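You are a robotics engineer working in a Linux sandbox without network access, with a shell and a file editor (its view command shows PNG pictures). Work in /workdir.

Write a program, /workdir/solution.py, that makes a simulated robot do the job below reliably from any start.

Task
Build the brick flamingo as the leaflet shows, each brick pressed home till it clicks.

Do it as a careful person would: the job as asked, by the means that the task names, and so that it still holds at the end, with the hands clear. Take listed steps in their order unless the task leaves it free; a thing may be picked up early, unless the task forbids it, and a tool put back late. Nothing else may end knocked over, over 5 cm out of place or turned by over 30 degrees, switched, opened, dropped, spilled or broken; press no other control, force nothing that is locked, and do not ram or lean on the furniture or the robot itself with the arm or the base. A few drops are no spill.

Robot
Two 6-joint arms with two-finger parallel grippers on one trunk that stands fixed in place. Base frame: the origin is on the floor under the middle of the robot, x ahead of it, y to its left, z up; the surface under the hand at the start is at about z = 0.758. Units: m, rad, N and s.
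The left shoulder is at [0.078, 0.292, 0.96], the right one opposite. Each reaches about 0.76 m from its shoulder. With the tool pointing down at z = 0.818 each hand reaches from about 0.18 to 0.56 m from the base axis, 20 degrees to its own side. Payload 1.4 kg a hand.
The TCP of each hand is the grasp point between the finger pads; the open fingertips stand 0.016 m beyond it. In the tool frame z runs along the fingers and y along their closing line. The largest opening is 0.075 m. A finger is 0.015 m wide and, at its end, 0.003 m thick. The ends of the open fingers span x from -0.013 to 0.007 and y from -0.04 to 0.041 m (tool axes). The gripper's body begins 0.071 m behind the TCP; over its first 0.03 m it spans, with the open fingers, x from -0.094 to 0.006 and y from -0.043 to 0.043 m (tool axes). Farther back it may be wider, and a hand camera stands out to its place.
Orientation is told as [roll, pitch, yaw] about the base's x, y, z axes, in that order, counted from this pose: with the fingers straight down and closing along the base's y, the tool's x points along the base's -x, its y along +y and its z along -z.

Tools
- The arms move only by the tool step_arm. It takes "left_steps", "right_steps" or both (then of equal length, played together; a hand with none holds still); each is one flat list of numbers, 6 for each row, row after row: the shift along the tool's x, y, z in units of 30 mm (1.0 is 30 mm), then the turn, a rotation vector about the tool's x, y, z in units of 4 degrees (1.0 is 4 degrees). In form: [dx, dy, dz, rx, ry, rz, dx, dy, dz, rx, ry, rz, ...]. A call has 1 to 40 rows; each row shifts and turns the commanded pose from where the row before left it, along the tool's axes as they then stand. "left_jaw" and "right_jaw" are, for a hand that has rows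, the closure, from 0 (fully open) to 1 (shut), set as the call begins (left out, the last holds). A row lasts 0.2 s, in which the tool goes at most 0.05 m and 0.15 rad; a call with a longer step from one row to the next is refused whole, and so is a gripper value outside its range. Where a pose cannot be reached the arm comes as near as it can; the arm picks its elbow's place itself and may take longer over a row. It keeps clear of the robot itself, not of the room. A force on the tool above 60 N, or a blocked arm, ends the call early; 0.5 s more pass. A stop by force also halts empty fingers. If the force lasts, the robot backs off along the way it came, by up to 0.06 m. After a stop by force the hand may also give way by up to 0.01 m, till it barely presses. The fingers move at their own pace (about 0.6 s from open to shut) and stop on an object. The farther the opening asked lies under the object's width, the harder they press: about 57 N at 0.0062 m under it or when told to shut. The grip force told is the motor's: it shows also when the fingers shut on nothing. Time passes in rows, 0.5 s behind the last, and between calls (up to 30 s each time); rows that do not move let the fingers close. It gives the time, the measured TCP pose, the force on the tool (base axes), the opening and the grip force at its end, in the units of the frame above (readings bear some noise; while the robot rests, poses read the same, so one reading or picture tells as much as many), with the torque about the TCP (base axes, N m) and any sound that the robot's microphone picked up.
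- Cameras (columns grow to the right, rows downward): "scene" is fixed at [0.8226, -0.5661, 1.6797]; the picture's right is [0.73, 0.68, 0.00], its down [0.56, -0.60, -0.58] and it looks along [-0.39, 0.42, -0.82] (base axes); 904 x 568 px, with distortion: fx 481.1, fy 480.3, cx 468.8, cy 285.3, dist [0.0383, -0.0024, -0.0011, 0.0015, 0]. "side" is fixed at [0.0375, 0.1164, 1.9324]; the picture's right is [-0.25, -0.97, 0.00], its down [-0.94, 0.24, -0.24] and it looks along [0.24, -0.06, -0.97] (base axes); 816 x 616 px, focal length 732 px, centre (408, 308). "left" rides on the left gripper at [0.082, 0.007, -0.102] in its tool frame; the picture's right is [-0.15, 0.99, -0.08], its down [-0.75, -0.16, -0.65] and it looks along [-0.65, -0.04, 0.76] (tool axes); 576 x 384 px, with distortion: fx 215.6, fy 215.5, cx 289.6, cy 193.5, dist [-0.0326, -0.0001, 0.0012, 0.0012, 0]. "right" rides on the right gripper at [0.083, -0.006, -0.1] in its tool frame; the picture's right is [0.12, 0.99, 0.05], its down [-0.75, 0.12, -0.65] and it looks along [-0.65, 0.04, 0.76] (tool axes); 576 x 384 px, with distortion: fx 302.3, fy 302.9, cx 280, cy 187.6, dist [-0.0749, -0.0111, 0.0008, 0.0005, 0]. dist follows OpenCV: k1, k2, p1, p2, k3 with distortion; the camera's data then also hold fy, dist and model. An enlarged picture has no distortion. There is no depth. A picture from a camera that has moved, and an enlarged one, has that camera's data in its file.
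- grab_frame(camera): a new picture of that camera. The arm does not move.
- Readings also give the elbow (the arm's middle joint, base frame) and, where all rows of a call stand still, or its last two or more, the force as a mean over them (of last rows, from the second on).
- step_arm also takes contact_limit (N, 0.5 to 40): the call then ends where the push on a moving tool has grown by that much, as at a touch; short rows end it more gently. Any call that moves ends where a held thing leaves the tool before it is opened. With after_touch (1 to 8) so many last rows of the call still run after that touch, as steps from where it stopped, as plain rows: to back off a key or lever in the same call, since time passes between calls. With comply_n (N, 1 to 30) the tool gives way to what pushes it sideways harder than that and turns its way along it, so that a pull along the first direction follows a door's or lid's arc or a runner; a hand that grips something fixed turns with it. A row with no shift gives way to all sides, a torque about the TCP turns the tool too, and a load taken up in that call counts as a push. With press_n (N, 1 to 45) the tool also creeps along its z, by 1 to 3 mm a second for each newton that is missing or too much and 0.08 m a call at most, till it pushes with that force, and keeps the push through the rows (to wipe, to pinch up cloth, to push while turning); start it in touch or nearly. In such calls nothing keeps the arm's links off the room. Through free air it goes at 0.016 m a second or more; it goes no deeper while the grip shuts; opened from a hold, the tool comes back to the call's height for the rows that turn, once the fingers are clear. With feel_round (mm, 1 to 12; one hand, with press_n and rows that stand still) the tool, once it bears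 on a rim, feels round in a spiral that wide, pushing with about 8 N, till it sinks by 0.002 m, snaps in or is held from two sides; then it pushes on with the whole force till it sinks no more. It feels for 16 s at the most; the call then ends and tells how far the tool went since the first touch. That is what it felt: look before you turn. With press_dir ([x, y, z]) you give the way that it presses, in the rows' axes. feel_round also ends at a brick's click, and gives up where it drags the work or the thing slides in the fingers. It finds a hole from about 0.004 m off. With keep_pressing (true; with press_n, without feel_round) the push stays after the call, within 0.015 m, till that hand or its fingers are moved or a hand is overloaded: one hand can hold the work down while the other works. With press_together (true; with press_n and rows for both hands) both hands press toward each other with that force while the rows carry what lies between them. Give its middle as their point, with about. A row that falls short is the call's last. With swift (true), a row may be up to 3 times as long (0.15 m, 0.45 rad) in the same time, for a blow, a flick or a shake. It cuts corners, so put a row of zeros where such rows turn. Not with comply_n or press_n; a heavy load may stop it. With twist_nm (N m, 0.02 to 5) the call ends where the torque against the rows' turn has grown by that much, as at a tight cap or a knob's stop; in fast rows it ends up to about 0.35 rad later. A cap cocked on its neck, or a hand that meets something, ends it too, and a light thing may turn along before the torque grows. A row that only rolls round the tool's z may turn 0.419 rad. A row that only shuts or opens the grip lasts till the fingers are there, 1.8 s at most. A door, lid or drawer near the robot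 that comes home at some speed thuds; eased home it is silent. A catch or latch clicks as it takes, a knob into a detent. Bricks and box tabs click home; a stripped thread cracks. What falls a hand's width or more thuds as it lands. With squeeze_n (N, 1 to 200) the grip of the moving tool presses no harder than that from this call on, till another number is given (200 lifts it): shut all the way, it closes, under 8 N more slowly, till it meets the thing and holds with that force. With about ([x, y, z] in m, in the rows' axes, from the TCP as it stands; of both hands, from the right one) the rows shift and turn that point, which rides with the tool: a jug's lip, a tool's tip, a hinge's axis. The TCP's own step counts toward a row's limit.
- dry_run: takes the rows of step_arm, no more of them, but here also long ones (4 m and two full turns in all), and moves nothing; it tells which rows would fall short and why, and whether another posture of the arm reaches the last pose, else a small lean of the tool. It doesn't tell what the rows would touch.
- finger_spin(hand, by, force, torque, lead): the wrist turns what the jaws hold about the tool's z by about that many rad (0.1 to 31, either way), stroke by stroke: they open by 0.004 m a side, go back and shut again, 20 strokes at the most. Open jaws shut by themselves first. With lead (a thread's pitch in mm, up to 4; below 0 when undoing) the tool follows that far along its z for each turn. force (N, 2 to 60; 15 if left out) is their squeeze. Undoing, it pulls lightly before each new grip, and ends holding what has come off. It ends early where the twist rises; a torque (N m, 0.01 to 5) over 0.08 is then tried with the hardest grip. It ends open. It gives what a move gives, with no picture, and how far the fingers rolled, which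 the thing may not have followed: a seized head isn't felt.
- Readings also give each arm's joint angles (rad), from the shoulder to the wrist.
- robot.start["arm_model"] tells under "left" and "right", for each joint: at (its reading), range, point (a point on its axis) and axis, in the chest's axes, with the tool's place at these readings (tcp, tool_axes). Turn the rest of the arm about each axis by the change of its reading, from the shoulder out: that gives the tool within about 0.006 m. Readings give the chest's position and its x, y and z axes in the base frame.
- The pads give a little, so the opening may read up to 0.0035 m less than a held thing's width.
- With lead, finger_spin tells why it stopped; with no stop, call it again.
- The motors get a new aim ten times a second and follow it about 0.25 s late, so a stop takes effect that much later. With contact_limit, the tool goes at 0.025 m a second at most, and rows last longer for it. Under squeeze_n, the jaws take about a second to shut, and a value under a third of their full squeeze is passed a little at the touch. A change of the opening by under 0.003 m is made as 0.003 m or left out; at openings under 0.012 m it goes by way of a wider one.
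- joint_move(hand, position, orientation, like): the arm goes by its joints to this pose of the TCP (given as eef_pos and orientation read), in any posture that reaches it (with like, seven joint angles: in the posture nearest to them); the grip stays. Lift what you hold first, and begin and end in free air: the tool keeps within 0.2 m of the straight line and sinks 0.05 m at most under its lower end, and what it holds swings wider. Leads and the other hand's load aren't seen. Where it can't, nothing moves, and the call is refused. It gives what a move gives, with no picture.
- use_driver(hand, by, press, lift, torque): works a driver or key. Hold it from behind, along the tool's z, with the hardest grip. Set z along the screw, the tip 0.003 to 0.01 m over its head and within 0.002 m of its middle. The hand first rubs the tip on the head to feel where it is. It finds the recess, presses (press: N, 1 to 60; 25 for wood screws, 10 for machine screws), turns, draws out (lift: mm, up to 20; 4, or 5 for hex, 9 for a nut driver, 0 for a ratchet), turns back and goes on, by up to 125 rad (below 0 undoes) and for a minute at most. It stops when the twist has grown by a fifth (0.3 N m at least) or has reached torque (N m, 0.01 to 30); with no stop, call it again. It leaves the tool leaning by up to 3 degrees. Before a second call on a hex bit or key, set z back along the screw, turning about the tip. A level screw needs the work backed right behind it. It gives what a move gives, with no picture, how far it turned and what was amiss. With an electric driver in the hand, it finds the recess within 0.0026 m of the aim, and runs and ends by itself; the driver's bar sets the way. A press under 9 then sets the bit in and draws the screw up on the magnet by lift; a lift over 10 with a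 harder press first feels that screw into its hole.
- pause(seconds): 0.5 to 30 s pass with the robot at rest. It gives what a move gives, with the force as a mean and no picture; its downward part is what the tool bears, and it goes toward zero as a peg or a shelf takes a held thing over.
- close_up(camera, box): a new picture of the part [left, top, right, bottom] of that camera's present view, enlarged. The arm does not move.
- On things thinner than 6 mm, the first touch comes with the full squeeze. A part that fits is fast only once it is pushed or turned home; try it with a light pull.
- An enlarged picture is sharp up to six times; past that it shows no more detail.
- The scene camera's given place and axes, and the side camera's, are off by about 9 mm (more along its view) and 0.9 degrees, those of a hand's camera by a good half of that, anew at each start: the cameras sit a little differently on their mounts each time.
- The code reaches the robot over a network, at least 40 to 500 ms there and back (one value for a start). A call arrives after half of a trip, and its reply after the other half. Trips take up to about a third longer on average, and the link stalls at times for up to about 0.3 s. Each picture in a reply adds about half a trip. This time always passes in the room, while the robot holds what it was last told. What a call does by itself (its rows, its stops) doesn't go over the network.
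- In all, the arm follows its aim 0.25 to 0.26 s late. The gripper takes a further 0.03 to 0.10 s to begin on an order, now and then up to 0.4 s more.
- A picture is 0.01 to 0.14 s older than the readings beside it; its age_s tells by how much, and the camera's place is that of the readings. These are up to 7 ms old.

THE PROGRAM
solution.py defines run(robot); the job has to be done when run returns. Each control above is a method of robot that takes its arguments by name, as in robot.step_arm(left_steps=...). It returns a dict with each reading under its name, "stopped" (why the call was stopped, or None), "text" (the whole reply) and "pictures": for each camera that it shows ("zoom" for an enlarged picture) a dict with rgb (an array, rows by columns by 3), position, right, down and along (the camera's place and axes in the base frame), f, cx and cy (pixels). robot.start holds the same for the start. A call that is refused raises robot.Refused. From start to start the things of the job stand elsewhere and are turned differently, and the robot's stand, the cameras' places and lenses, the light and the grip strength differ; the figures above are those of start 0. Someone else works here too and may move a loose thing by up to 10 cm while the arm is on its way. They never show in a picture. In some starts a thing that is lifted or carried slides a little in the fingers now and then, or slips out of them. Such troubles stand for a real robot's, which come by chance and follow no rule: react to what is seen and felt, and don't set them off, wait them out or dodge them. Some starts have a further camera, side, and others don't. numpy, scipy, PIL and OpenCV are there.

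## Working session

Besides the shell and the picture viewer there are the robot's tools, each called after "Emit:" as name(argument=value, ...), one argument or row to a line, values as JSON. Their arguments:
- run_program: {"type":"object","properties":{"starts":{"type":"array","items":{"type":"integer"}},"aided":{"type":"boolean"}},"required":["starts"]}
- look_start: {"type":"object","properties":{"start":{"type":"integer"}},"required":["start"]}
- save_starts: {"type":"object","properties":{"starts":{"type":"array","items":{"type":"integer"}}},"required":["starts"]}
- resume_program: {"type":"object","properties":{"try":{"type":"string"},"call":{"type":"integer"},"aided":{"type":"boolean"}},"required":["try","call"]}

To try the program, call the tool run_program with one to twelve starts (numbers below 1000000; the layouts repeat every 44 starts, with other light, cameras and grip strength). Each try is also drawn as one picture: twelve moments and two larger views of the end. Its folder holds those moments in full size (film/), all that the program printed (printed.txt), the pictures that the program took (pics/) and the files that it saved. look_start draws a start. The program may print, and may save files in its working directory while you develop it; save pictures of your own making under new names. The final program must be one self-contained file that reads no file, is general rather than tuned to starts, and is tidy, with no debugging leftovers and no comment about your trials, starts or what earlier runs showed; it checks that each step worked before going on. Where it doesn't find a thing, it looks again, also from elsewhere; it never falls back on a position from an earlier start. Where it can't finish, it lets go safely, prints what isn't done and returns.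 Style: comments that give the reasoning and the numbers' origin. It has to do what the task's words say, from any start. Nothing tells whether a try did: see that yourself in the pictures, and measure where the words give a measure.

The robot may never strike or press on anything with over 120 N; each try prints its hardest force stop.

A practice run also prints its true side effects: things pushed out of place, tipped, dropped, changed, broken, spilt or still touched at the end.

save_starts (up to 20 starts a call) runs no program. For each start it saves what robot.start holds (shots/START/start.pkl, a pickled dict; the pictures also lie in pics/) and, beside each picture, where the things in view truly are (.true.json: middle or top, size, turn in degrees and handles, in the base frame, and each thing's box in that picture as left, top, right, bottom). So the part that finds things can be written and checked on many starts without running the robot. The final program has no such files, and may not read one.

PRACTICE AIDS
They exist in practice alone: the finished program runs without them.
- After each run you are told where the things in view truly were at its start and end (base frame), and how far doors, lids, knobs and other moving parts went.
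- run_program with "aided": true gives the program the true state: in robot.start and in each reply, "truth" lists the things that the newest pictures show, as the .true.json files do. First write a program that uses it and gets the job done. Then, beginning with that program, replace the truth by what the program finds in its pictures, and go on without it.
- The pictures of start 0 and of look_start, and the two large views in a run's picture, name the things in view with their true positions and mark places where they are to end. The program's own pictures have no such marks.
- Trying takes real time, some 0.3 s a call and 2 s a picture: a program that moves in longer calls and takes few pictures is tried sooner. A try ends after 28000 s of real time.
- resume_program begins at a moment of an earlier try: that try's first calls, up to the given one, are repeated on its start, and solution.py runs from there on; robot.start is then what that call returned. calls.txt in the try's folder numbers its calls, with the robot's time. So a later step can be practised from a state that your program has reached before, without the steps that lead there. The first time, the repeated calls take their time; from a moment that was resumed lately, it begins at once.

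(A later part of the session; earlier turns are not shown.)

```bash
cd /workdir && cat src/e_arm.py src/f_calib.py src/g_bench.py
```

```text
from d_find import *


# ----------------------------------------------------------------------------
# An arm with its hand camera
# ----------------------------------------------------------------------------

WIDEST = 75 * MM
ROW_UNITS = np.repeat([30 * MM, 4 * DEG], 3)
# Measured on the arm: how far each joint trails its command while it slides
# (rad), and how hard it pushes for a given lead (N m / rad).
FRICTION = np.array([4.3, 14, 9, 6, 7, 8]) * 1e-3
STIFFNESS = np.array([80, 80, 80, 10, 10, 10])
# Drawn in and 0.25 m over the table, the hand is clear of everything on it.
HOME = np.array([0, -0.15, 0.2, -0.2, 0, 0])
# The middle of what the camera sees past the fingers lies this far off the tool's z.
CLEAR_VIEW = 21 * DEG
# Middle and half size of the beam that carries the arms, and of a shoulder, from pictures.
TRUNK = np.array([[(0, 0, 0.83), (0.16, 0.432, 0.03)], [(0, 0.3, 1), (0.115, 0.045, 0.2)]])
KEEP_OFF = 20 * MM        # the robot refuses to go much nearer to itself


class Interrupted(Exception):
    """A step did not go as planned; look again and plan anew."""


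def zoom_box(data, points, margin):
    """The part of a camera's view that shows these points (in the camera's frame)."""
    size = np.array(np.shape(data["rgb"])[1::-1], float)
    lens = np.array([[data["f"], 0, data["cx"]], [0, data.get("fy", data["f"]), data["cy"]], [0, 0, 1]])
    ahead = np.c_[np.clip(points[:, :2] / np.maximum(points[:, 2:], 1e-3), -1.4, 1.4), np.ones(len(points))]
    pixels = cv2.projectPoints(ahead, np.zeros(3), np.zeros(3), lens,
                               np.array(data.get("dist", np.zeros(5)), float))[0][:, 0]
    low, high = np.clip(pixels.min(0), 0, size), np.clip(pixels.max(0), 0, size)
    half = size * np.clip(margin * ((high - low) / size).max(), 1 / 6, 1) / 2
    middle = np.clip((low + high) / 2, half, size - half)
    return [float(v) for v in np.r_[middle - half, middle + half]]


def ball(middle, radius):
    return middle + radius * np.vstack([np.eye(3), -np.eye(3)])


def near_trunk(points):
    """For each point, from 0 where it keeps off the robot's trunk to 1 where it touches."""
    near, out = points[..., 0] < TRUNK[0, 1, 0] + KEEP_OFF, np.zeros(points.shape[:-1])
    beyond = np.maximum(np.abs(np.abs(points[near])[:, None] - TRUNK[:, 0]) - TRUNK[:, 1], 0)
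    out[near] = np.maximum(1 - np.linalg.norm(beyond, axis=-1).min(-1) / KEEP_OFF, 0)
    return out


class FixedCamera:
    def __init__(self, robot, name):
        self.robot, self.name, self.lens = robot, name, robot.start["pictures"][name]
        self.camera = told_frame(self.lens)

    def look(self, points, margin=1.0):
        box = zoom_box(self.lens, apply(inv(self.camera), points), margin)
        return picture_from(self.robot.close_up(camera=self.name, box=box)["pictures"]["zoom"], self.camera)


class Arm:
    """Poses are true ones: the readings corrected by the joints' zero errors."""

    def __init__(self, robot, hand):
        self.robot, self.hand, self.side = robot, hand, 1 if hand == "left" else -1
        self.model, self.chest = robot.start["arm_model"][hand], np.array(robot.start["chest position"])
        self.told = self.kin = Kinematics(self.model, self.chest)     # as the robot reckons, and as calibrated
        self.range = self.kin.limits.T + [[0.02], [-0.02]]
        self.range[0, 2] = 9 * DEG - self.kin.fore_angle      # the elbow stays short of straight
        self.offsets, self.clicks = np.zeros(6), 0
        self.note(robot.start)
        self.first = self.sent = self.read     # the joint angles at the start, and the commanded ones
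        self.adrift = False                    # whether a stop has moved that command
        self.lens = robot.start["pictures"][hand]
        self.mount = inv(self.pose) @ told_frame(self.lens)
        self.held = None                       # a Brick, with its pose in the tool's frame

    def note(self, reply):
        rotation = Rotation.from_euler("xyz", reply[self.hand + "_orientation"]).as_matrix()
        # The pose is told in finer steps than the joint angles are.
        self.read = self.told.inverse(frame(rotation, reply[self.hand + "_eef_pos"]) @ FINGERS_DOWN)
        self.gap, self.posture = reply[self.hand + "_finger_gap"], list(reply[self.hand + "_joint angles"])
        self.clicks += "click" in str(reply.get("heard"))
        self.force = np.array(reply.get(self.hand + "_mean force", reply[self.hand + "_wrist_force"]))  # DEV
        self.reply = reply  # DEV

    @property
    def joints(self):
        return self.read + self.offsets

    @property
    def pose(self):
        return self.kin.forward(self.joints)

    @property
    def camera(self):
        return self.pose @ self.mount

    def ease(self, T):
        """How far (rad) the joints stay from their limits, and the elbow from
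        straight, at a tool pose or a stack of them; negative out of reach."""
        q = self.kin.inverse(T) - self.offsets
        room = np.minimum(q - self.kin.limits[:, 0], self.kin.limits[:, 1] - q).min(-1)
        # Near a straight elbow or a wrist bent right aside, small steps of the
        # tool need large ones of the joints.
        return np.minimum.reduce([room, (q[..., 2] + self.kin.fore_angle - 10 * DEG) / 2,
                                  65 * DEG - np.abs(q[..., 4])])

    def hull(self, *gaps):
        """Points on the underside of the hand as it goes between these openings."""
        inner, outer = min(gaps) / 2, max(gaps) / 2
        z, far, thick = np.array(Finger.SECTIONS[::-1]).T * MM
        points = []
        for level in np.array([16, 9, 1, -9, -22, -40]) * MM:
            back, out = np.interp(level, z, far), outer + np.interp(level, z, thick)
            points.append(lattice(np.linspace(back, 7 * MM, int(-back / (15 * MM)) + 2),
                                  [-out, -inner, inner, out], [level]))
        wide = max(50 * MM, outer + 30 * MM)
        return np.vstack(points + [
            lattice([-0.085], [-wide, -inner, inner, wide], [-0.046]),                     # finger carriers
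            lattice(np.linspace(-0.1, 0.012, 5), np.linspace(-wide, wide, 5), [-0.06]),    # rack
            lattice([-0.1, 0.012], [-0.05, 0, 0.05], [-0.09]),
            lattice([-0.13, 0.0], [-0.04, 0.04], [-0.14, -0.21]),                          # wrist motors
            self.mount[:3, 3] - np.outer([0.03, 0.055], EX),                               # camera stalk
            apply(self.mount, lattice([-0.016, 0.016], [-0.016, 0.016], [-0.028, 0.003]))])

    def bulk(self, *gaps):
        """The same from the present opening on, and with what the hand holds."""
        load = [apply(self.held.pose, self.held.shape.sole)] if self.held else []
        return np.vstack([self.hull(self.gap, *gaps)] + load)

    def above(self, T, height):
        """The pose that far over T, or as far as the arm gets; beside the trunk, aslant."""
        rises = height * lattice([0, 0.3, 0.6], [0], [1])
        rise = rises[near_trunk(apply(T, self.bulk()) + rises[:, None]).max(1).argmin()]
        poses = np.array([shift(*share * rise) @ T for share in np.linspace(1, 0, 12)])
        return poses[np.minimum(self.ease(poses), 0.01).argmax()]

    def send(self, commands, step, gap=None, **options):
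        """Go through these commanded joint angles in rows of about step metres."""
        path = [self.sent]
        for command in np.clip(commands, *self.range):
            probes = self.kin.forward(np.linspace(path[-1], command, 7))
            pace = max(max(norm(v[:3]) / step, norm(v[3:]) / min(4 * step, 0.13))
                       for v in map(to_twist, inv(probes[:-1]) @ probes[1:]))
            path.extend(np.linspace(path[-1], command, int(6 * pace) + 2)[1:])
        aims = self.told.forward(np.array(path))
        rows = np.array([to_twist(T) / ROW_UNITS for T in inv(aims[:-1]) @ aims[1:]])
        if gap is not None:
            options[self.hand + "_jaw"] = float(np.clip(1 - gap / WIDEST, 0, 1))
        for first in range(0, len(rows), 40):
            options[self.hand + "_steps"] = rows[first:first + 40].ravel().tolist()
            reply = self.robot.step_arm(**options)
            self.note(reply)
            trouble = reply["stopped"] or [key for key in reply if "out of reach" in key]
            if trouble:
                self.sent, self.adrift = self.read, True
                raise Interrupted(f"the {self.hand} arm stopped: {trouble}")
        self.sent = path[-1]

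    def leading(self, path):
        """Commands for a path of true joint angles: each joint leads by its friction."""
        commands, before, lead = [], self.joints, np.zeros(6)
        for q in path:
            moves = np.abs(q - before) > 0.2 * FRICTION
            lead, before = np.where(moves, np.sign(q - before) * FRICTION, lead), np.where(moves, q, before)
            commands.append(q - self.offsets + lead)
        return commands

    def follow(self, path, step=35 * MM, **options):
        self.send(self.leading(path), step, **options)

    def glide(self, *poses, step=12 * MM, **options):
        """Take the tool along straight lines through these poses."""
        self.follow(self.kin.inverse(straight_way(self.pose, *poses)), step, **options)

    def bearing(self, T, point):
        """The extra lead of the joints for each newton of pushing down at a
        point. Shared out like this, it neither tilts nor shifts the soft hand."""
        return self.kin.torques(self.kin.inverse(T), point, -EZ) / STIFFNESS

    def grip(self, gap):
        self.send([self.sent] * 2, 10 * MM, gap)

    def settle(self, T, tolerance):
        """Nudge the joints that friction left short till the tool is at T."""
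        for _ in range(4):
            if norm((self.pose - T)[:3, 3]) < tolerance:
                break
            miss, lead = self.kin.inverse(T) - self.joints, self.sent - self.read
            push = np.sign(miss) * np.maximum(np.sign(miss) * lead, 0.6 * FRICTION) + miss
            self.send([self.read + np.where(np.abs(miss) > 0.12 * FRICTION, push, lead)], 10 * MM)

    def anchor(self):
        """Rows count from the commanded pose, which is unknown after a stop;
        a joint move to where the hand is sets it anew."""
        aim = self.told.forward(self.read)
        angles = Rotation.from_matrix((aim @ FINGERS_DOWN)[:3, :3]).as_euler("xyz")
        try:
            reply = self.robot.joint_move(hand=self.hand, position=aim[:3, 3].tolist(),
                                          orientation=angles.tolist(), like=self.posture)
        except self.robot.Refused as why:
            trace("anchor refused", why)  # DEV
            return
        self.sent, self.adrift = self.read, False
        self.note(reply)

    def look(self, points, margin=1.1):
        """A hand-camera picture, enlarged round these points of the room."""
        box = zoom_box(self.lens, apply(inv(self.camera), points), margin)
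        data = self.robot.close_up(camera=self.hand, box=box)["pictures"]["zoom"]
        return picture_from(data, self.camera, [(Jaws(self.gap), inv(self.mount))])

    def find_fingers(self):
        """Measure how the camera sits on the hand from the open fingers' outline."""
        parts = [(Jaws(self.gap), np.eye(4))]
        picture = self.look(apply(self.pose, parts[0][0].edges(None)[0]), 1.25)
        picture.screens = []
        told = inv(self.mount)
        guesses = [Outline(picture, parts, shift(z=depth) @ told).slide(shift(z=depth) @ told, 12 * MM, 3)
                   for depth in np.arange(-15, 16, 3) * MM]
        fit = Fit(picture, parts, max(guesses, key=lambda guess: guess[0])[1],
                  prior=(told, belief(5 * MM, 0.5 * DEG)))
        trace(self.hand, "fingers", fit.score, to_twist(told @ inv(fit.pose)) / np.repeat([MM, DEG], 3))  # DEV
        if fit.score > 0.6:
            self.mount = inv(fit.pose)
        return fit.score > 0.6
from e_arm import *


def calibrate(views):
    """Find the arms' errors from views of the base plate, which lies level and
    still: (arm, joint readings, plate in the camera frame) each. Sets them in
    the arms and gives the plate's frame."""
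    arms = list(dict.fromkeys(arm for arm, _, _ in views))
    arm, read, seen = views[-1]
    first = upright(arm.told.forward(read) @ arm.mount @ seen)
    # Unknowns in units of their usual size. Of the joints' zeros the wrist's are off
    # the most; the fingers' outline has left little doubt about the camera's mount;
    # and in the starting posture the tool's place, unlike its turn, is read well.
    usual = np.r_[np.array([0.5, 0.5, 0.5, 2.5, 2.5, 2.5]) * DEG, [0.5 * MM] * 3, [0.4 * DEG] * 3, [1.5 * MM] * 3]

    def unpack(x):
        errors = {}
        for arm, error in zip(arms, x[4:].reshape(len(arms), -1) * usual):
            stand = (arm.told.forward(arm.first) - arm.told.forward(arm.first + error[:6]))[:3, 3] + error[12:]
            errors[arm] = stand, error[:6], from_twist(error[6:12]) @ arm.mount
        return shift(*x[:3] * MM) @ first @ spin(EZ, x[3] * DEG), errors

    def misfit(x, weights):
        (plate, errors), rows = unpack(x), []
        for (arm, read, seen), weight in zip(views, weights):
            stand, offsets, mount = errors[arm]
            off = inv(plate) @ shift(*stand) @ arm.told.forward(read + offsets) @ mount @ seen
            rows.append(weight * to_twist(nearest_turn(BASE, off, np.eye(4))) / np.repeat([1.5 * MM, 0.3 * DEG], 3))
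        return np.concatenate(rows + [x[4:]])

    x, weights = np.zeros(4 + len(arms) * len(usual)), np.ones(len(views))
    for _ in range(3):                  # views that disagree with the rest lose weight
        x = optimize.least_squares(misfit, x, args=[weights], max_nfev=4, x_scale=30).x
        worst = np.abs(misfit(x, np.ones(len(views)))[:6 * len(views)]).reshape(-1, 6).max(1)
        weights = 1 / np.hypot(1, worst / 2)
    plate, errors = unpack(x)
    for arm, (stand, offsets, mount) in errors.items():
        arm.kin, arm.offsets, arm.mount = Kinematics(arm.model, arm.chest + stand), offsets, mount
    trace("calibrated", worst, plate[:3, 3] / MM, yaw_of(plate) / DEG, [arm.offsets / DEG for arm in arms])  # DEV
    return plate
from f_calib import *


# ----------------------------------------------------------------------------
# What stands on the table, and the room that a hand needs
# ----------------------------------------------------------------------------

CELL = 1.25 * MM                # of the maps of the work area
MAP_SIZE = np.round((WORK_AREA[1] - WORK_AREA[0]) / CELL).astype(int)
CLUTTER_HEIGHT = 15 * MM        # tray rims, pencils and the like
# Room taken by the gripper's rack and motor (tool axes), from its data sheet and pictures.
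GRIPPER_BODY = Convex(lattice([-0.11, 0.014], [-0.075, 0.075], [-0.3, -0.04]))


def cells_of(points):
    return np.rint((points[..., :2] - WORK_AREA[0]) / CELL).astype(np.int32)


def read_map(chart, points):
    cells = np.clip(cells_of(points), 0, MAP_SIZE - 1)
    return chart[cells[..., 1], cells[..., 0]]


def blank_map(value=0, kind=np.uint8):
    return np.full(MAP_SIZE[::-1], value, kind)


def paint(chart, corners, value, margin=0.0):
    hull = cv2.convexHull(cells_of(corners))
    cv2.fillConvexPoly(chart, hull, value)
    if margin:
        cv2.polylines(chart, [hull], True, value, int(2 * margin / CELL))
    return chart


def tidied(mask, cracks, specks):
    """The mask without the cracks, and then the specks, under so many cells wide."""
    closed = cv2.morphologyEx(mask, cv2.MORPH_CLOSE, np.ones((cracks, cracks)))
    return cv2.morphologyEx(closed, cv2.MORPH_OPEN, np.ones((specks, specks)))


def distance_map(taken):
    return cv2.distanceTransform(np.uint8(taken == 0), cv2.DIST_L2, 5) * CELL


def clearance(relief, poses, points):
    """For each pose, how high the lowest of the points stays over what lies under it."""
    placed = apply(poses, points)
    return (placed[..., 2] - read_map(relief, placed)).min(-1)


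def hidden(relief, eyes, target):
    """For each eye, whether something higher than a brick stands between it and the target."""
    sight = np.linspace(target, eyes, 40)
    behind = np.maximum(sight[..., 2], target[2] + 35 * MM) < read_map(relief, sight)
    return (behind | (near_trunk(sight) > 0.4)).any(0)


def clear_part(arm, picture):
    """A mask of the pixels at which a hand's camera sees past the hand."""
    pixels = lattice(*[np.arange(2, n, 4) for n in picture.size[::-1]])[:, ::-1]
    ahead = apply(arm.mount, picture.rays(pixels))
    clear = picture.inside(pixels, 4)
    for solid in (Jaws(arm.gap), GRIPPER_BODY):
        clear &= ~solid.hides(ahead, arm.mount[:3, 3])
    return cv2.resize(cv2.erode(np.uint8(clear).reshape(len(range(2, picture.size[1], 4)), -1), np.ones((5, 5))),
                      tuple(picture.size))


def find_leaflet(views, table):
    """The leaflet as a staircase of boxes. It is an A3 sheet that leans back on
    a stand, and it is where the pictures are paler inside such a rim than outside."""
    half, height, slope = 0.21, 0.297, 65 * DEG

    def rim(inset):
        points = np.vstack([lattice([inset, height - inset], np.linspace(-0.18, 0.18, 8), [0]),
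                            lattice(np.linspace(0.03, 0.26, 6), [inset - half, half - inset], [0])])
        return np.float32(apply(spin(EY, -slope), points))

    def contrast(stands):
        total = 0
        for picture, clear in views:
            pale = np.log(10 + cv2.morphologyEx(picture.smooth(0.8).min(2), cv2.MORPH_CLOSE, np.ones((5, 5))))
            inner, outer = (picture.project(apply(np.float32(inv(picture.camera) @ stands), rim(inset)))
                            for inset in (12 * MM, -12 * MM))
            total += (np.clip(sample(pale, inner) - sample(pale, outer), -0.25, 0.25)
                      * sample(clear, inner) * sample(clear, outer)).sum(1)
        return total

    stands = np.array([shift(*place) for place in lattice(np.arange(0.44, 0.8, 0.01), np.arange(-0.3, 0.3, 0.012), [table])])
    rows = [stands @ spin(EZ, yaw * DEG) for yaw in range(-30, 31, 3)]
    scores = np.array([contrast(row) for row in rows])
    stand = np.vstack(rows)[scores.argmax()]
    trace("leaflet", stand[:2, 3] / MM, yaw_of(stand) / DEG, scores.max(), scores[:, np.linalg.norm(stands[:, :3, 3] - stand[:3, 3], axis=1) > 0.05].max())  # DEV
    return [apply(stand, lattice([(top - 0.02) / np.tan(slope), 0.25], [-half - 0.01, half + 0.01], [top]))
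            for top in np.arange(0.02, 0.29, 0.02)]


class Brick:
    def __init__(self, shape, pose):
        self.shape, self.pose = shape, pose


class Bench:
    """What is known about the table."""

    def __init__(self):
        self.table = 0.758                     # the robot's data give it to a centimetre
        self.plate = None
        self.built = FLAMINGO[:1]
        self.loose = []
        self.failed = []                       # tool poses at which something went wrong
        self.clutter = blank_map()
        self.eyes, self.seen_from = [], blank_map()     # the camera place behind each mapped cell
        self.top = blank_map(1)                # where there surely is table underneath
        # Till the table is surveyed, the hands stay high and near the robot.
        self.fixed = [lattice([0, 1], [-1, 1], [self.table + 0.09]), lattice([0.58, 1], [-1, 1], [self.table + 0.35])]

    def relief(self, without=(), margin=0.0, parts=None, plate=None):
        """A map of the heights of everything known."""
        plate = self.plate if plate is None else plate
        things = [(brick.shape, brick.pose) for brick in self.loose if brick not in without]
        if plate is not None:
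            things += [(shape, plate @ slot) for shape, slot in (self.built if parts is None else parts)]
        solids = self.fixed + [solid for shape, T in things for solid in shape.solids(T)]
        chart = blank_map(self.table, np.float32)
        for corners in sorted(solids, key=lambda corners: corners[:, 2].max()):
            paint(chart, corners, float(corners[:, 2].max()), margin)
        return chart

    def chart(self, views):
        """Map the leaflet and the low clutter from wide pictures, each with its clear part."""
        places = lattice(*[np.arange(n) for n in MAP_SIZE[::-1]])[:, ::-1] * CELL + WORK_AREA[0]
        places = np.float32(np.c_[places, np.full(len(places), self.table + 6 * MM)]).reshape(*MAP_SIZE[::-1], 3)
        nearest = blank_map(9, np.float32)
        colours = np.zeros(places.shape, np.float32)  # DEV
        for picture, clear in views:
            ahead = apply(np.float32(inv(picture.camera)), places)
            pixels, distance = picture.project(ahead), np.linalg.norm(ahead, axis=2)
            better = (distance < nearest) & (sample(clear, pixels) > 0)
            rgb = sample(picture.smooth(0.8), pixels) + 10
            # Wood grain and shadows change the brightness; things change the hue, too.
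            tint = np.log(rgb / rgb.mean(2, keepdims=True)) + 0.15 * np.log(rgb)
            edges = cv2.morphologyEx(tint, cv2.MORPH_GRADIENT, np.ones((5, 5))).max(2) > 0.085
            nearest[better], self.clutter[better], self.seen_from[better] = distance[better], edges[better], len(self.eyes)
            colours[better] = rgb[better]  # DEV
            self.eyes.append(picture.camera[:3, 3])
        self.fixed = find_leaflet(views, self.table)
        keep("chart", colours=np.uint8(np.clip(colours - 10, 0, 255)))  # DEV

    def take_stock(self):
        """Bricks and plate will move, so they come off the clutter map. The
        table is convex, so it lies under everything between them."""
        things = [(brick.shape, brick.pose) for brick in self.loose] + [(BASE, self.plate)]
        for shape, T in things:
            eye, corners = self.eyes[read_map(self.seen_from, T[:3, 3])], np.vstack(shape.solids(T))
            shadow = eye + (corners - eye) * (self.table + 6 * MM - eye[2]) / (corners[:, 2:] - eye[2])
            paint(self.clutter, shadow, 0, 9 * MM)
        self.clutter = tidied(self.clutter, 5, 7)
        self.top = paint(blank_map(), np.vstack([apply(T, shape.sole) for shape, T in things]), 1)

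    def free_room(self, relief):
        """A map of the distance to the nearest thing or the table's known end."""
        return distance_map((relief > self.table + MM) | (self.clutter > 0)
                            | (distance_map(self.top) > 10 * MM))
```

```bash
cd /workdir && cat src/h_plan.py
```

```text
from g_bench import *


# ----------------------------------------------------------------------------
# Choosing grips, places to put a brick down, paths and viewpoints
# ----------------------------------------------------------------------------

PAD = np.array([-2, 0, 8]) * MM       # middle of the part of a pad that lies on a brick
FINGER_ROOM = 7 * MM                  # the open fingers stand this far off a brick's sides
LIFT = 32 * MM                        # clears a neighbouring brick and its studs
EASY_REACH = 0.44                     # from an arm's axis; beyond it the hand begins to lean
# Choices are weighed in one measure, in which an extra putting down and picking up costs:
REGRIP = 2.5


class Grips:
    """Ways to hold one kind of brick, as tool frames in the brick's frame."""

    def __init__(self, shape, frames):
        self.shape, self.frames = shape, np.asarray(frames)
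        across = np.abs(self.frames[:, :2, 1])
        square = np.linalg.norm(across, axis=1) if shape.form == "round" else across.max(1)
        self.skew = np.arccos(np.minimum(square, 1)).round(3)          # between the pads and the sides
        # A pad is about 30 mm long at a brick's top.
        self.width = (2 * shape.half[across.argmax(1)] + 30 * MM * np.tan(self.skew)).round(3)
        self.lean = np.arccos(np.clip(-self.frames[:, 2, 2], -1, 1))
        self.pad = apply(self.frames, [PAD])[:, 0]

    def askew(self, twist, cant):
        """The same grips, turned about the upright and tipped toward one finger."""
        return Grips(self.shape, [shift(*pad) @ spin(EZ, twist) @ spin(np.cross(T[:3, 1], EZ), cant) @ shift(*-pad) @ T
                                  for T, pad in zip(self.frames, self.pad)])


def leaning_hand(lean, tip):
    """The tool leaning toward its camera, with its pads over the origin and
    the lowest corner of its fingers at the height tip."""
    T = spin(EY, -lean) @ FINGERS_DOWN @ shift(*-PAD)
    return shift(z=tip - apply(T, np.array(Finger.OUTLINE[2:5]) * MM)[:, 2].min()) @ T


def all_grips(shape):
    """The hand leans to reach far out or high up, or to keep clear of something."""
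    headings = {"round": range(0, 360, 15), "slope": (0, 180), "box": (0, 90, 180, 270)}[shape.form]
    tips = (1.5,) if shape.height < BRICK_HEIGHT else (5, 8.5, 12)
    hands = [leaning_hand(lean * DEG, tip * MM) for lean in (-38, -30, -20, -10, 0, 10, 20, 30, 38, 45, 51)
             for tip in tips]
    middle = shift(x=-3 * MM * (shape.form == "slope"))
    frames = []
    for heading in headings:
        length, width = shape.half[::-1] if heading % 180 else shape.half
        if 2 * width < WIDEST - 8 * MM:
            frames += [middle @ spin(EZ, heading * DEG) @ shift(x=along * MM) @ hand for hand in hands
                       for along in (-32, -16, -8, 0, 8, 16, 32) if not along or abs(along * MM) < length - 14 * MM]
    return Grips(shape, frames)


GRIPS = {shape: all_grips(shape) for shape in SHAPES[1:]}
# Where the hand can't get square to a brick, it comes askew and rights the brick as it shuts.
SKEWS = np.array([(0, 0), (0, -15), (0, 15), (-14, 0), (14, 0), (-28, 0), (28, 0)]) * DEG
SKEWED = {shape: [grips.askew(*skew) for skew in SKEWS[:1 if shape.form == "round" else None]]
          for shape, grips in GRIPS.items()}


def strain(arm, poses, least):
    """A cost that grows toward the end of the arm's reach, for working at these
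    poses and lifting off them."""
    ease = np.minimum(arm.ease(poses), arm.ease(shift(z=LIFT) @ poses) + least / 2)
    return np.where(ease > least, 0.03 / np.maximum(ease, least), np.inf)


def crowding(arm, grips, poses, cost, relief, bench=None):
    """The cost, raised steeply where the hand comes near something; with a bench,
    also where it comes down on clutter, whose height is only a guess."""
    # Beside a thin plate the fingertips have to go down between the studs.
    margin = 4.5 * MM if grips.shape.height == BRICK_HEIGHT else -2.5 * MM
    for width in np.unique(grips.width):
        chosen = np.isfinite(cost) & (grips.width == width)
        placed = apply(poses[chosen], arm.hull(width - 2 * MM, width + 2 * FINGER_ROOM + 3 * MM))
        lack = np.maximum(margin + read_map(relief, placed) - placed[..., 2], 9 * MM * near_trunk(placed)).max(-1)
        cost[chosen] += np.where(lack < 8 * MM, (lack / (1.7 * MM)) ** 2, np.inf)
        if bench:
            depth = (bench.table + CLUTTER_HEIGHT - placed[..., 2]) * read_map(bench.clutter, placed)
            cost[chosen] += np.clip(depth.max(-1) / (3 * MM), 0, 3)
    return cost


def doubt(bench, poses):
    """A cost for tool poses like those at which something went wrong before."""
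    return sum(3 * bell((poses - tried)[..., :3, 0], 0.4) * bell((poses - tried)[..., :3, 3], 30 * MM)
               for tried in bench.failed)


def taking_cost(arm, grips, T, relief, bench):
    """For each grip, the cost of picking a brick up at T, or of putting it down there."""
    poses = shift(z=max(bench.table - T[2, 3], 0)) @ T @ grips.frames
    cost = strain(arm, poses, 0.02) + (grips.lean / (35 * DEG)) ** 2 + doubt(bench, poses)
    cost += np.linalg.norm(grips.pad[:, :2], axis=1) / (60 * MM) + grips.pad[:, 2] / (25 * MM)
    return crowding(arm, grips, poses, cost, relief, bench)


def approach_height(T):
    """A hand that leans toward its camera has to be higher for that to look down on the brick."""
    return 50 * MM + 60 * MM * np.maximum(-T[..., 2, 0], 0)


def picking_cost(arms, brick, relief, bench):
    """The cost of picking a brick up with each skew, arm and grip; it is higher
    where the camera can't see the brick."""
    costs = []
    for grips, arm in itertools.product(SKEWED[brick.shape], arms):
        poses = brick.pose @ grips.frames
        eyes = (poses @ arm.mount)[:, :3, 3] + np.outer(approach_height(poses), EZ)
        costs.append(taking_cost(arm, grips, brick.pose, relief, bench) + 5.5 * np.sqrt(grips.skew / (14 * DEG))
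                     + 5 * hidden(relief, eyes, brick.pose[:3, 3]))
    return np.reshape(costs, (-1, len(arms), len(costs[0])))


def seat_of(step):
    """The middle of the studs that carry this step's brick, on the plate."""
    shape, slot = FLAMINGO[step]
    studs = np.vstack([apply(T, np.insert(part.studs.centres, 2, part.height, 1)) for part, T in FLAMINGO[:step]])
    return studs[(np.abs(apply(inv(slot), studs)) < np.r_[shape.half, MM]).all(1)].mean(0)


def fitting_cost(arm, grips, step, bench, relief):
    """For each of the brick's like turns and each grip, the cost of pressing it
    on: best with an upright hand right over the studs."""
    shape, slot = FLAMINGO[step]
    slots = slot @ shape.turns
    poses = (bench.plate @ slots)[:, None] @ grips.frames
    off = np.linalg.norm((apply(slots, grips.pad) - seat_of(step))[..., :2], axis=-1)
    cost = 4 * strain(arm, poses, 0.08) + (grips.lean / (16 * DEG)) ** 2 + (off / (8 * MM)) ** 2 + doubt(bench, poses)
    cost[:, (grips.lean > 35 * DEG) | (grips.skew > 5 * DEG)] = np.inf
    return crowding(arm, grips, poses, cost, relief)


def free_spots(bench, shape, room, most=28):
    """Frames at which a brick could be put down, spread over the table, and a
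    cost for each that grows as things stand nearer."""
    places = lattice(np.arange(0.15, 0.62, 0.012), np.arange(-0.6, 0.6, 0.012), [bench.table])
    # Near the middle both arms reach, so those places come first.
    worth = np.minimum(read_map(room, places), shape.reach + 30 * MM) - 0.06 * np.abs(places[:, 1])
    worth -= 0.03 * places[:, 0]
    chosen = []
    for place in places[np.argsort(-worth)]:
        if len(chosen) < most and read_map(room, place) > shape.half.min() + 10 * MM \
                and all(norm(place - other) > 0.035 + 0.15 * abs(place[1]) for other in chosen):
            chosen.append(place)
    yaws = [0] if shape.form == "round" else np.arange(0, 360 / shape.symmetry, 30) * DEG
    spots = np.array([shift(*place) @ spin(EZ, yaw) for place in chosen for yaw in yaws]).reshape(-1, 4, 4)
    gap = read_map(room, apply(spots, shape.sole)).min(-1)
    return spots[gap > 10 * MM], 15 * MM / gap[gap > 10 * MM]


class Route:
    """The cheapest ways to get a brick onto the model. Where no single grip of
    one arm suits both ends, the brick is put down and taken anew on the way."""

    def __init__(self, bench, arms, brick):
        self.bench, self.arms, self.brick = bench, arms, brick
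        self.renew()

    def renew(self):
        self.relief, self.spots = self.bench.relief(without=[self.brick]), None

    def plan_stops(self):
        """For each free spot, the cost of going on from there with one or two grips."""
        bench, grips = self.bench, GRIPS[self.brick.shape]
        self.spots, tight = free_spots(bench, grips.shape, bench.free_room(self.relief))
        handling = np.hstack([self.handling(arm, grips, self.relief) for arm in self.arms])
        finish = np.hstack([self.fitting(arm, grips).min(0) for arm in self.arms])
        for _ in range(2):
            self.onward = REGRIP + tight + (handling + finish).min(1)
            finish = np.minimum(finish, (handling + self.onward[:, None]).min(0, initial=np.inf))

    def handling(self, arm, grips, relief):
        costs = [taking_cost(arm, grips, spot, relief, self.bench) for spot in self.spots]
        return np.reshape(costs, (-1, len(grips.frames)))

    def fitting(self, arm, grips):
        return fitting_cost(arm, grips, len(self.bench.built), self.bench, self.relief)

    def stopping(self, arm, grips):
        """For each spot and grip, the cost of putting the brick down there and going on."""
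        if self.spots is None:
            self.plan_stops()
        return self.handling(arm, grips, self.relief) + self.onward[:, None]

    def plan(self):
        """Choose the arm and the grip to pick the brick up with; gives the whole way's cost."""
        grips, taking = GRIPS[self.brick.shape], picking_cost(self.arms, self.brick, self.relief, self.bench)
        finish = np.array([self.fitting(arm, grips).min(0) for arm in self.arms])
        if (taking + finish).min() >= taking.min() + finish.min() + REGRIP + 1.5:
            finish = np.minimum(finish, [self.stopping(arm, grips).min(0, initial=np.inf) for arm in self.arms])
        skew, which, index = np.unravel_index((taking + finish).argmin(), taking.shape)
        self.arm, self.square, self.grip = self.arms[which], grips.frames[index], SKEWED[grips.shape][skew].frames[index]
        return (taking + finish).min()


class Clearing(Route):
    """The ways to move a brick to where it can still be reached later, when the
    table will look like the future relief."""

    def __init__(self, bench, arms, brick, future):
        super().__init__(bench, arms, brick)
        self.future = future

    def fitting(self, arm, grips):
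        return np.full((1, len(grips.frames)), np.inf)

    def plan_stops(self):
        grips, relief = GRIPS[self.brick.shape], np.maximum(self.relief, self.future)
        self.spots, tight = free_spots(self.bench, grips.shape, self.bench.free_room(relief))
        self.onward = 2 * tight + np.hstack([self.handling(arm, grips, relief) for arm in self.arms]).min(1)


def walled_in(bench, arms):
    """Clearings for the bricks that will be hard to get at once the model has grown."""
    for brick in list(bench.loose):
        last_use = max(step for step, (shape, _) in enumerate(FLAMINGO) if shape is brick.shape)
        if norm((brick.pose - bench.plate)[:3, 3]) < 0.25 and last_use > len(bench.built):
            now, later = (bench.relief([brick], parts=parts) for parts in (bench.built, FLAMINGO[:last_use]))
            if picking_cost(arms, brick, later, bench).min() > picking_cost(arms, brick, now, bench).min() + REGRIP + 2:
                yield Clearing(bench, arms, brick, later)


def best_slide(bench, arms):
    """The shift that brings the plate within easy reach, if one is worth the
    trouble, and clearings for the bricks that lie in its way."""
    moves = lattice(np.arange(-16, 3) * 0.01, np.arange(-15, 16) * 0.01, [0])
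    length, way = np.linalg.norm(moves, axis=1), np.linspace(0, moves, 9)[1:]
    far = np.min([np.linalg.norm((bench.plate[:3, 3] + moves - arm.kin.base)[:, :2], axis=1) for arm in arms], axis=0)
    cost = (np.maximum(far - EASY_REACH, 0) / 0.02) ** 2 + 3 * REGRIP * (length > 0) + 20 * length
    swept = way[:, :, None] + apply(bench.plate, BASE.sole)
    standing = distance_map((bench.clutter > 0) | (bench.relief(bench.loose, parts=[]) > bench.table + MM))
    cost += 600 * length * (read_map(standing, swept) < 4 * MM).any(2).mean(0)
    cost += (read_map(distance_map(bench.top), swept[-1]).max(1) / (8 * MM)) ** 2
    blocking = {}
    for brick in bench.loose:
        beyond = np.abs(apply(inv(bench.plate), apply(brick.pose, brick.shape.corners) - way[:, :, None]))[..., :2] - BASE.half
        gap = beyond.max(3).min(2)
        blocking[brick] = (length > 0) & ((gap.min(0) < 4 * MM) | (gap[-1] < 14 * MM))
    best = (cost + 1.5 * REGRIP * sum(blocking.values())).argmin()
    trace("   slide plan", far[length == 0][0], moves[best] / MM, far[best], cost[best], sum(b[best] for b in blocking.values())) if far[length == 0][0] > 0.48 else 0  # DEV
    future = bench.relief(bench.loose, parts=FLAMINGO, plate=shift(*moves[best]) @ bench.plate, margin=10 * MM)
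    return moves[best], [Clearing(bench, arms, brick, future) for brick in blocking if blocking[brick][best]]


def plate_grips():
    """The plate is too wide for the jaws, so the fingertips pinch three rows of its studs."""
    grips = Grips(BASE, [shift(*stud) @ spin(EZ, heading * DEG) @ leaning_hand(lean * DEG, PLATE_HEIGHT)
                         for heading in (0, 90, 180, 270) for lean in (0, 12, 24, 35, 44) for stud in BASE.studs.centres
                         if (np.abs(stud) < BASE.half - PITCH)[0 if heading % 180 else 1]])
    grips.width[:] = 2 * (PITCH + STUD_RADIUS)
    return grips


def best_path(bench, arm, goal, gap):
    """Joint angles to go through for the tool to get to goal. Paths stay low
    and over the table, so that a brick that slips out neither tumbles nor is lost."""
    points, tight, wide = arm.bulk(gap), bench.relief(), bench.relief(margin=18 * MM)
    ends, limits = (arm.pose, goal), arm.kin.limits.T + arm.offsets + [[0.04], [-0.04]]
    limits[0, 2] = 20 * DEG - arm.kin.fore_angle

    def bypass(T, height, inward):
        move = -inward * unit((T[:3, 3] - arm.kin.base) * [1, 1, 0]) + max(height - T[2, 3], 0) * EZ
        q = arm.kin.inverse(shift(*move) @ T)
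        return np.clip(q, *limits) if move.any() else q

    best = np.inf, None
    for detour in sorted(lattice([0, 0.03, 0.07, 0.12, 0.17, 0.22], *[[0, 0.06, 0.14]] * 2), key=sum):
        if 6 * detour.sum() > best[0]:
            break
        height = min(T[2, 3] for T in ends) + detour[0]
        path = [arm.joints, *(bypass(T, height, inward) for T, inward in zip(ends, detour[1:])), arm.kin.inverse(goal)]
        poses = arm.kin.forward(np.vstack([np.linspace(a, b, int(np.abs(b - a) @ [20, 20, 20, 10, 10, 5]) + 2)[1:]
                                           for a, b in zip(path, path[1:])]))
        cost = 6 * detour.sum() + 30 * np.sum(clearance(tight, poses, points) < 3 * MM)
        cost += np.sum(np.clip(1 - clearance(wide, poses, points) / (18 * MM), 0, 1))
        cost += 30 * np.sum(near_trunk(apply(poses, points)).max(1) ** 2)
        if arm.held:
            cost += 0.1 * np.sum(read_map(bench.top, poses[:, :3, 3]) == 0)
        best = min(best, (cost, path), key=lambda option: option[0])
    if best[0] > 20: trace("   tight path", best[0])  # DEV
    return [b for a, b in zip(best[1], best[1][1:]) if np.abs(b - a).max() > 1e-6]


# Camera frames (in the tool's axes) round a target: bearing, elevation, distance, twist.
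VIEW_PLAN = lattice(np.arange(-60, 61, 30) * DEG, np.array([38, 50, 62, 75, 88, 100]) * DEG,
                    [0.21, 0.27, 0.34, 0.42, 0.5, 0.6], np.array([-60, 0, 60]) * DEG)
VIEWS = np.array([spin(EZ, bearing) @ spin(EY, elevation - np.pi / 2) @ shift(z=distance) @ spin(EZ, twist)
                  @ spin(EY, CLEAR_VIEW) @ FINGERS_DOWN for bearing, elevation, distance, twist in VIEW_PLAN])


def viewpoints(bench, arm, target, distance):
    """Tool poses from which the hand's camera sees the target, best first: from
    about that distance, steeply, and without a long way to go."""
    outward = target - arm.kin.base
    poses = shift(*target) @ spin(EZ, np.arctan2(outward[1], outward[0])) @ VIEWS @ shift(*-arm.mount[:3, 3])
    _, elevation, far, twist = VIEW_PLAN.T
    cost = (np.log(far / distance) / 0.35) ** 2 + ((elevation - 70 * DEG) / (22 * DEG)) ** 2 + np.abs(twist) / 2
    cost += np.abs(arm.kin.inverse(poses) - arm.joints).sum(1) / 4
    points = arm.bulk(WIDEST)
    usable = (arm.ease(poses) > 0.06) & (clearance(bench.relief(margin=20 * MM), poses, points) > 25 * MM)
    usable &= ~near_trunk(apply(poses, points)).any(1)
    cost += 5 * hidden(bench.relief(), (poses @ arm.mount)[:, :3, 3], target)
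    return poses[usable][np.argsort(cost[usable])]


def unlike(arm, poses, count):
    """The first of the poses, and then those whose postures differ the most."""
    postures, chosen = arm.kin.inverse(poses), [0]
    while len(chosen) < min(count, len(poses)):
        chosen.append(np.linalg.norm(postures[:, None] - postures[chosen], axis=2).min(1).argmax())
    return poses[chosen[:len(poses)]]
```

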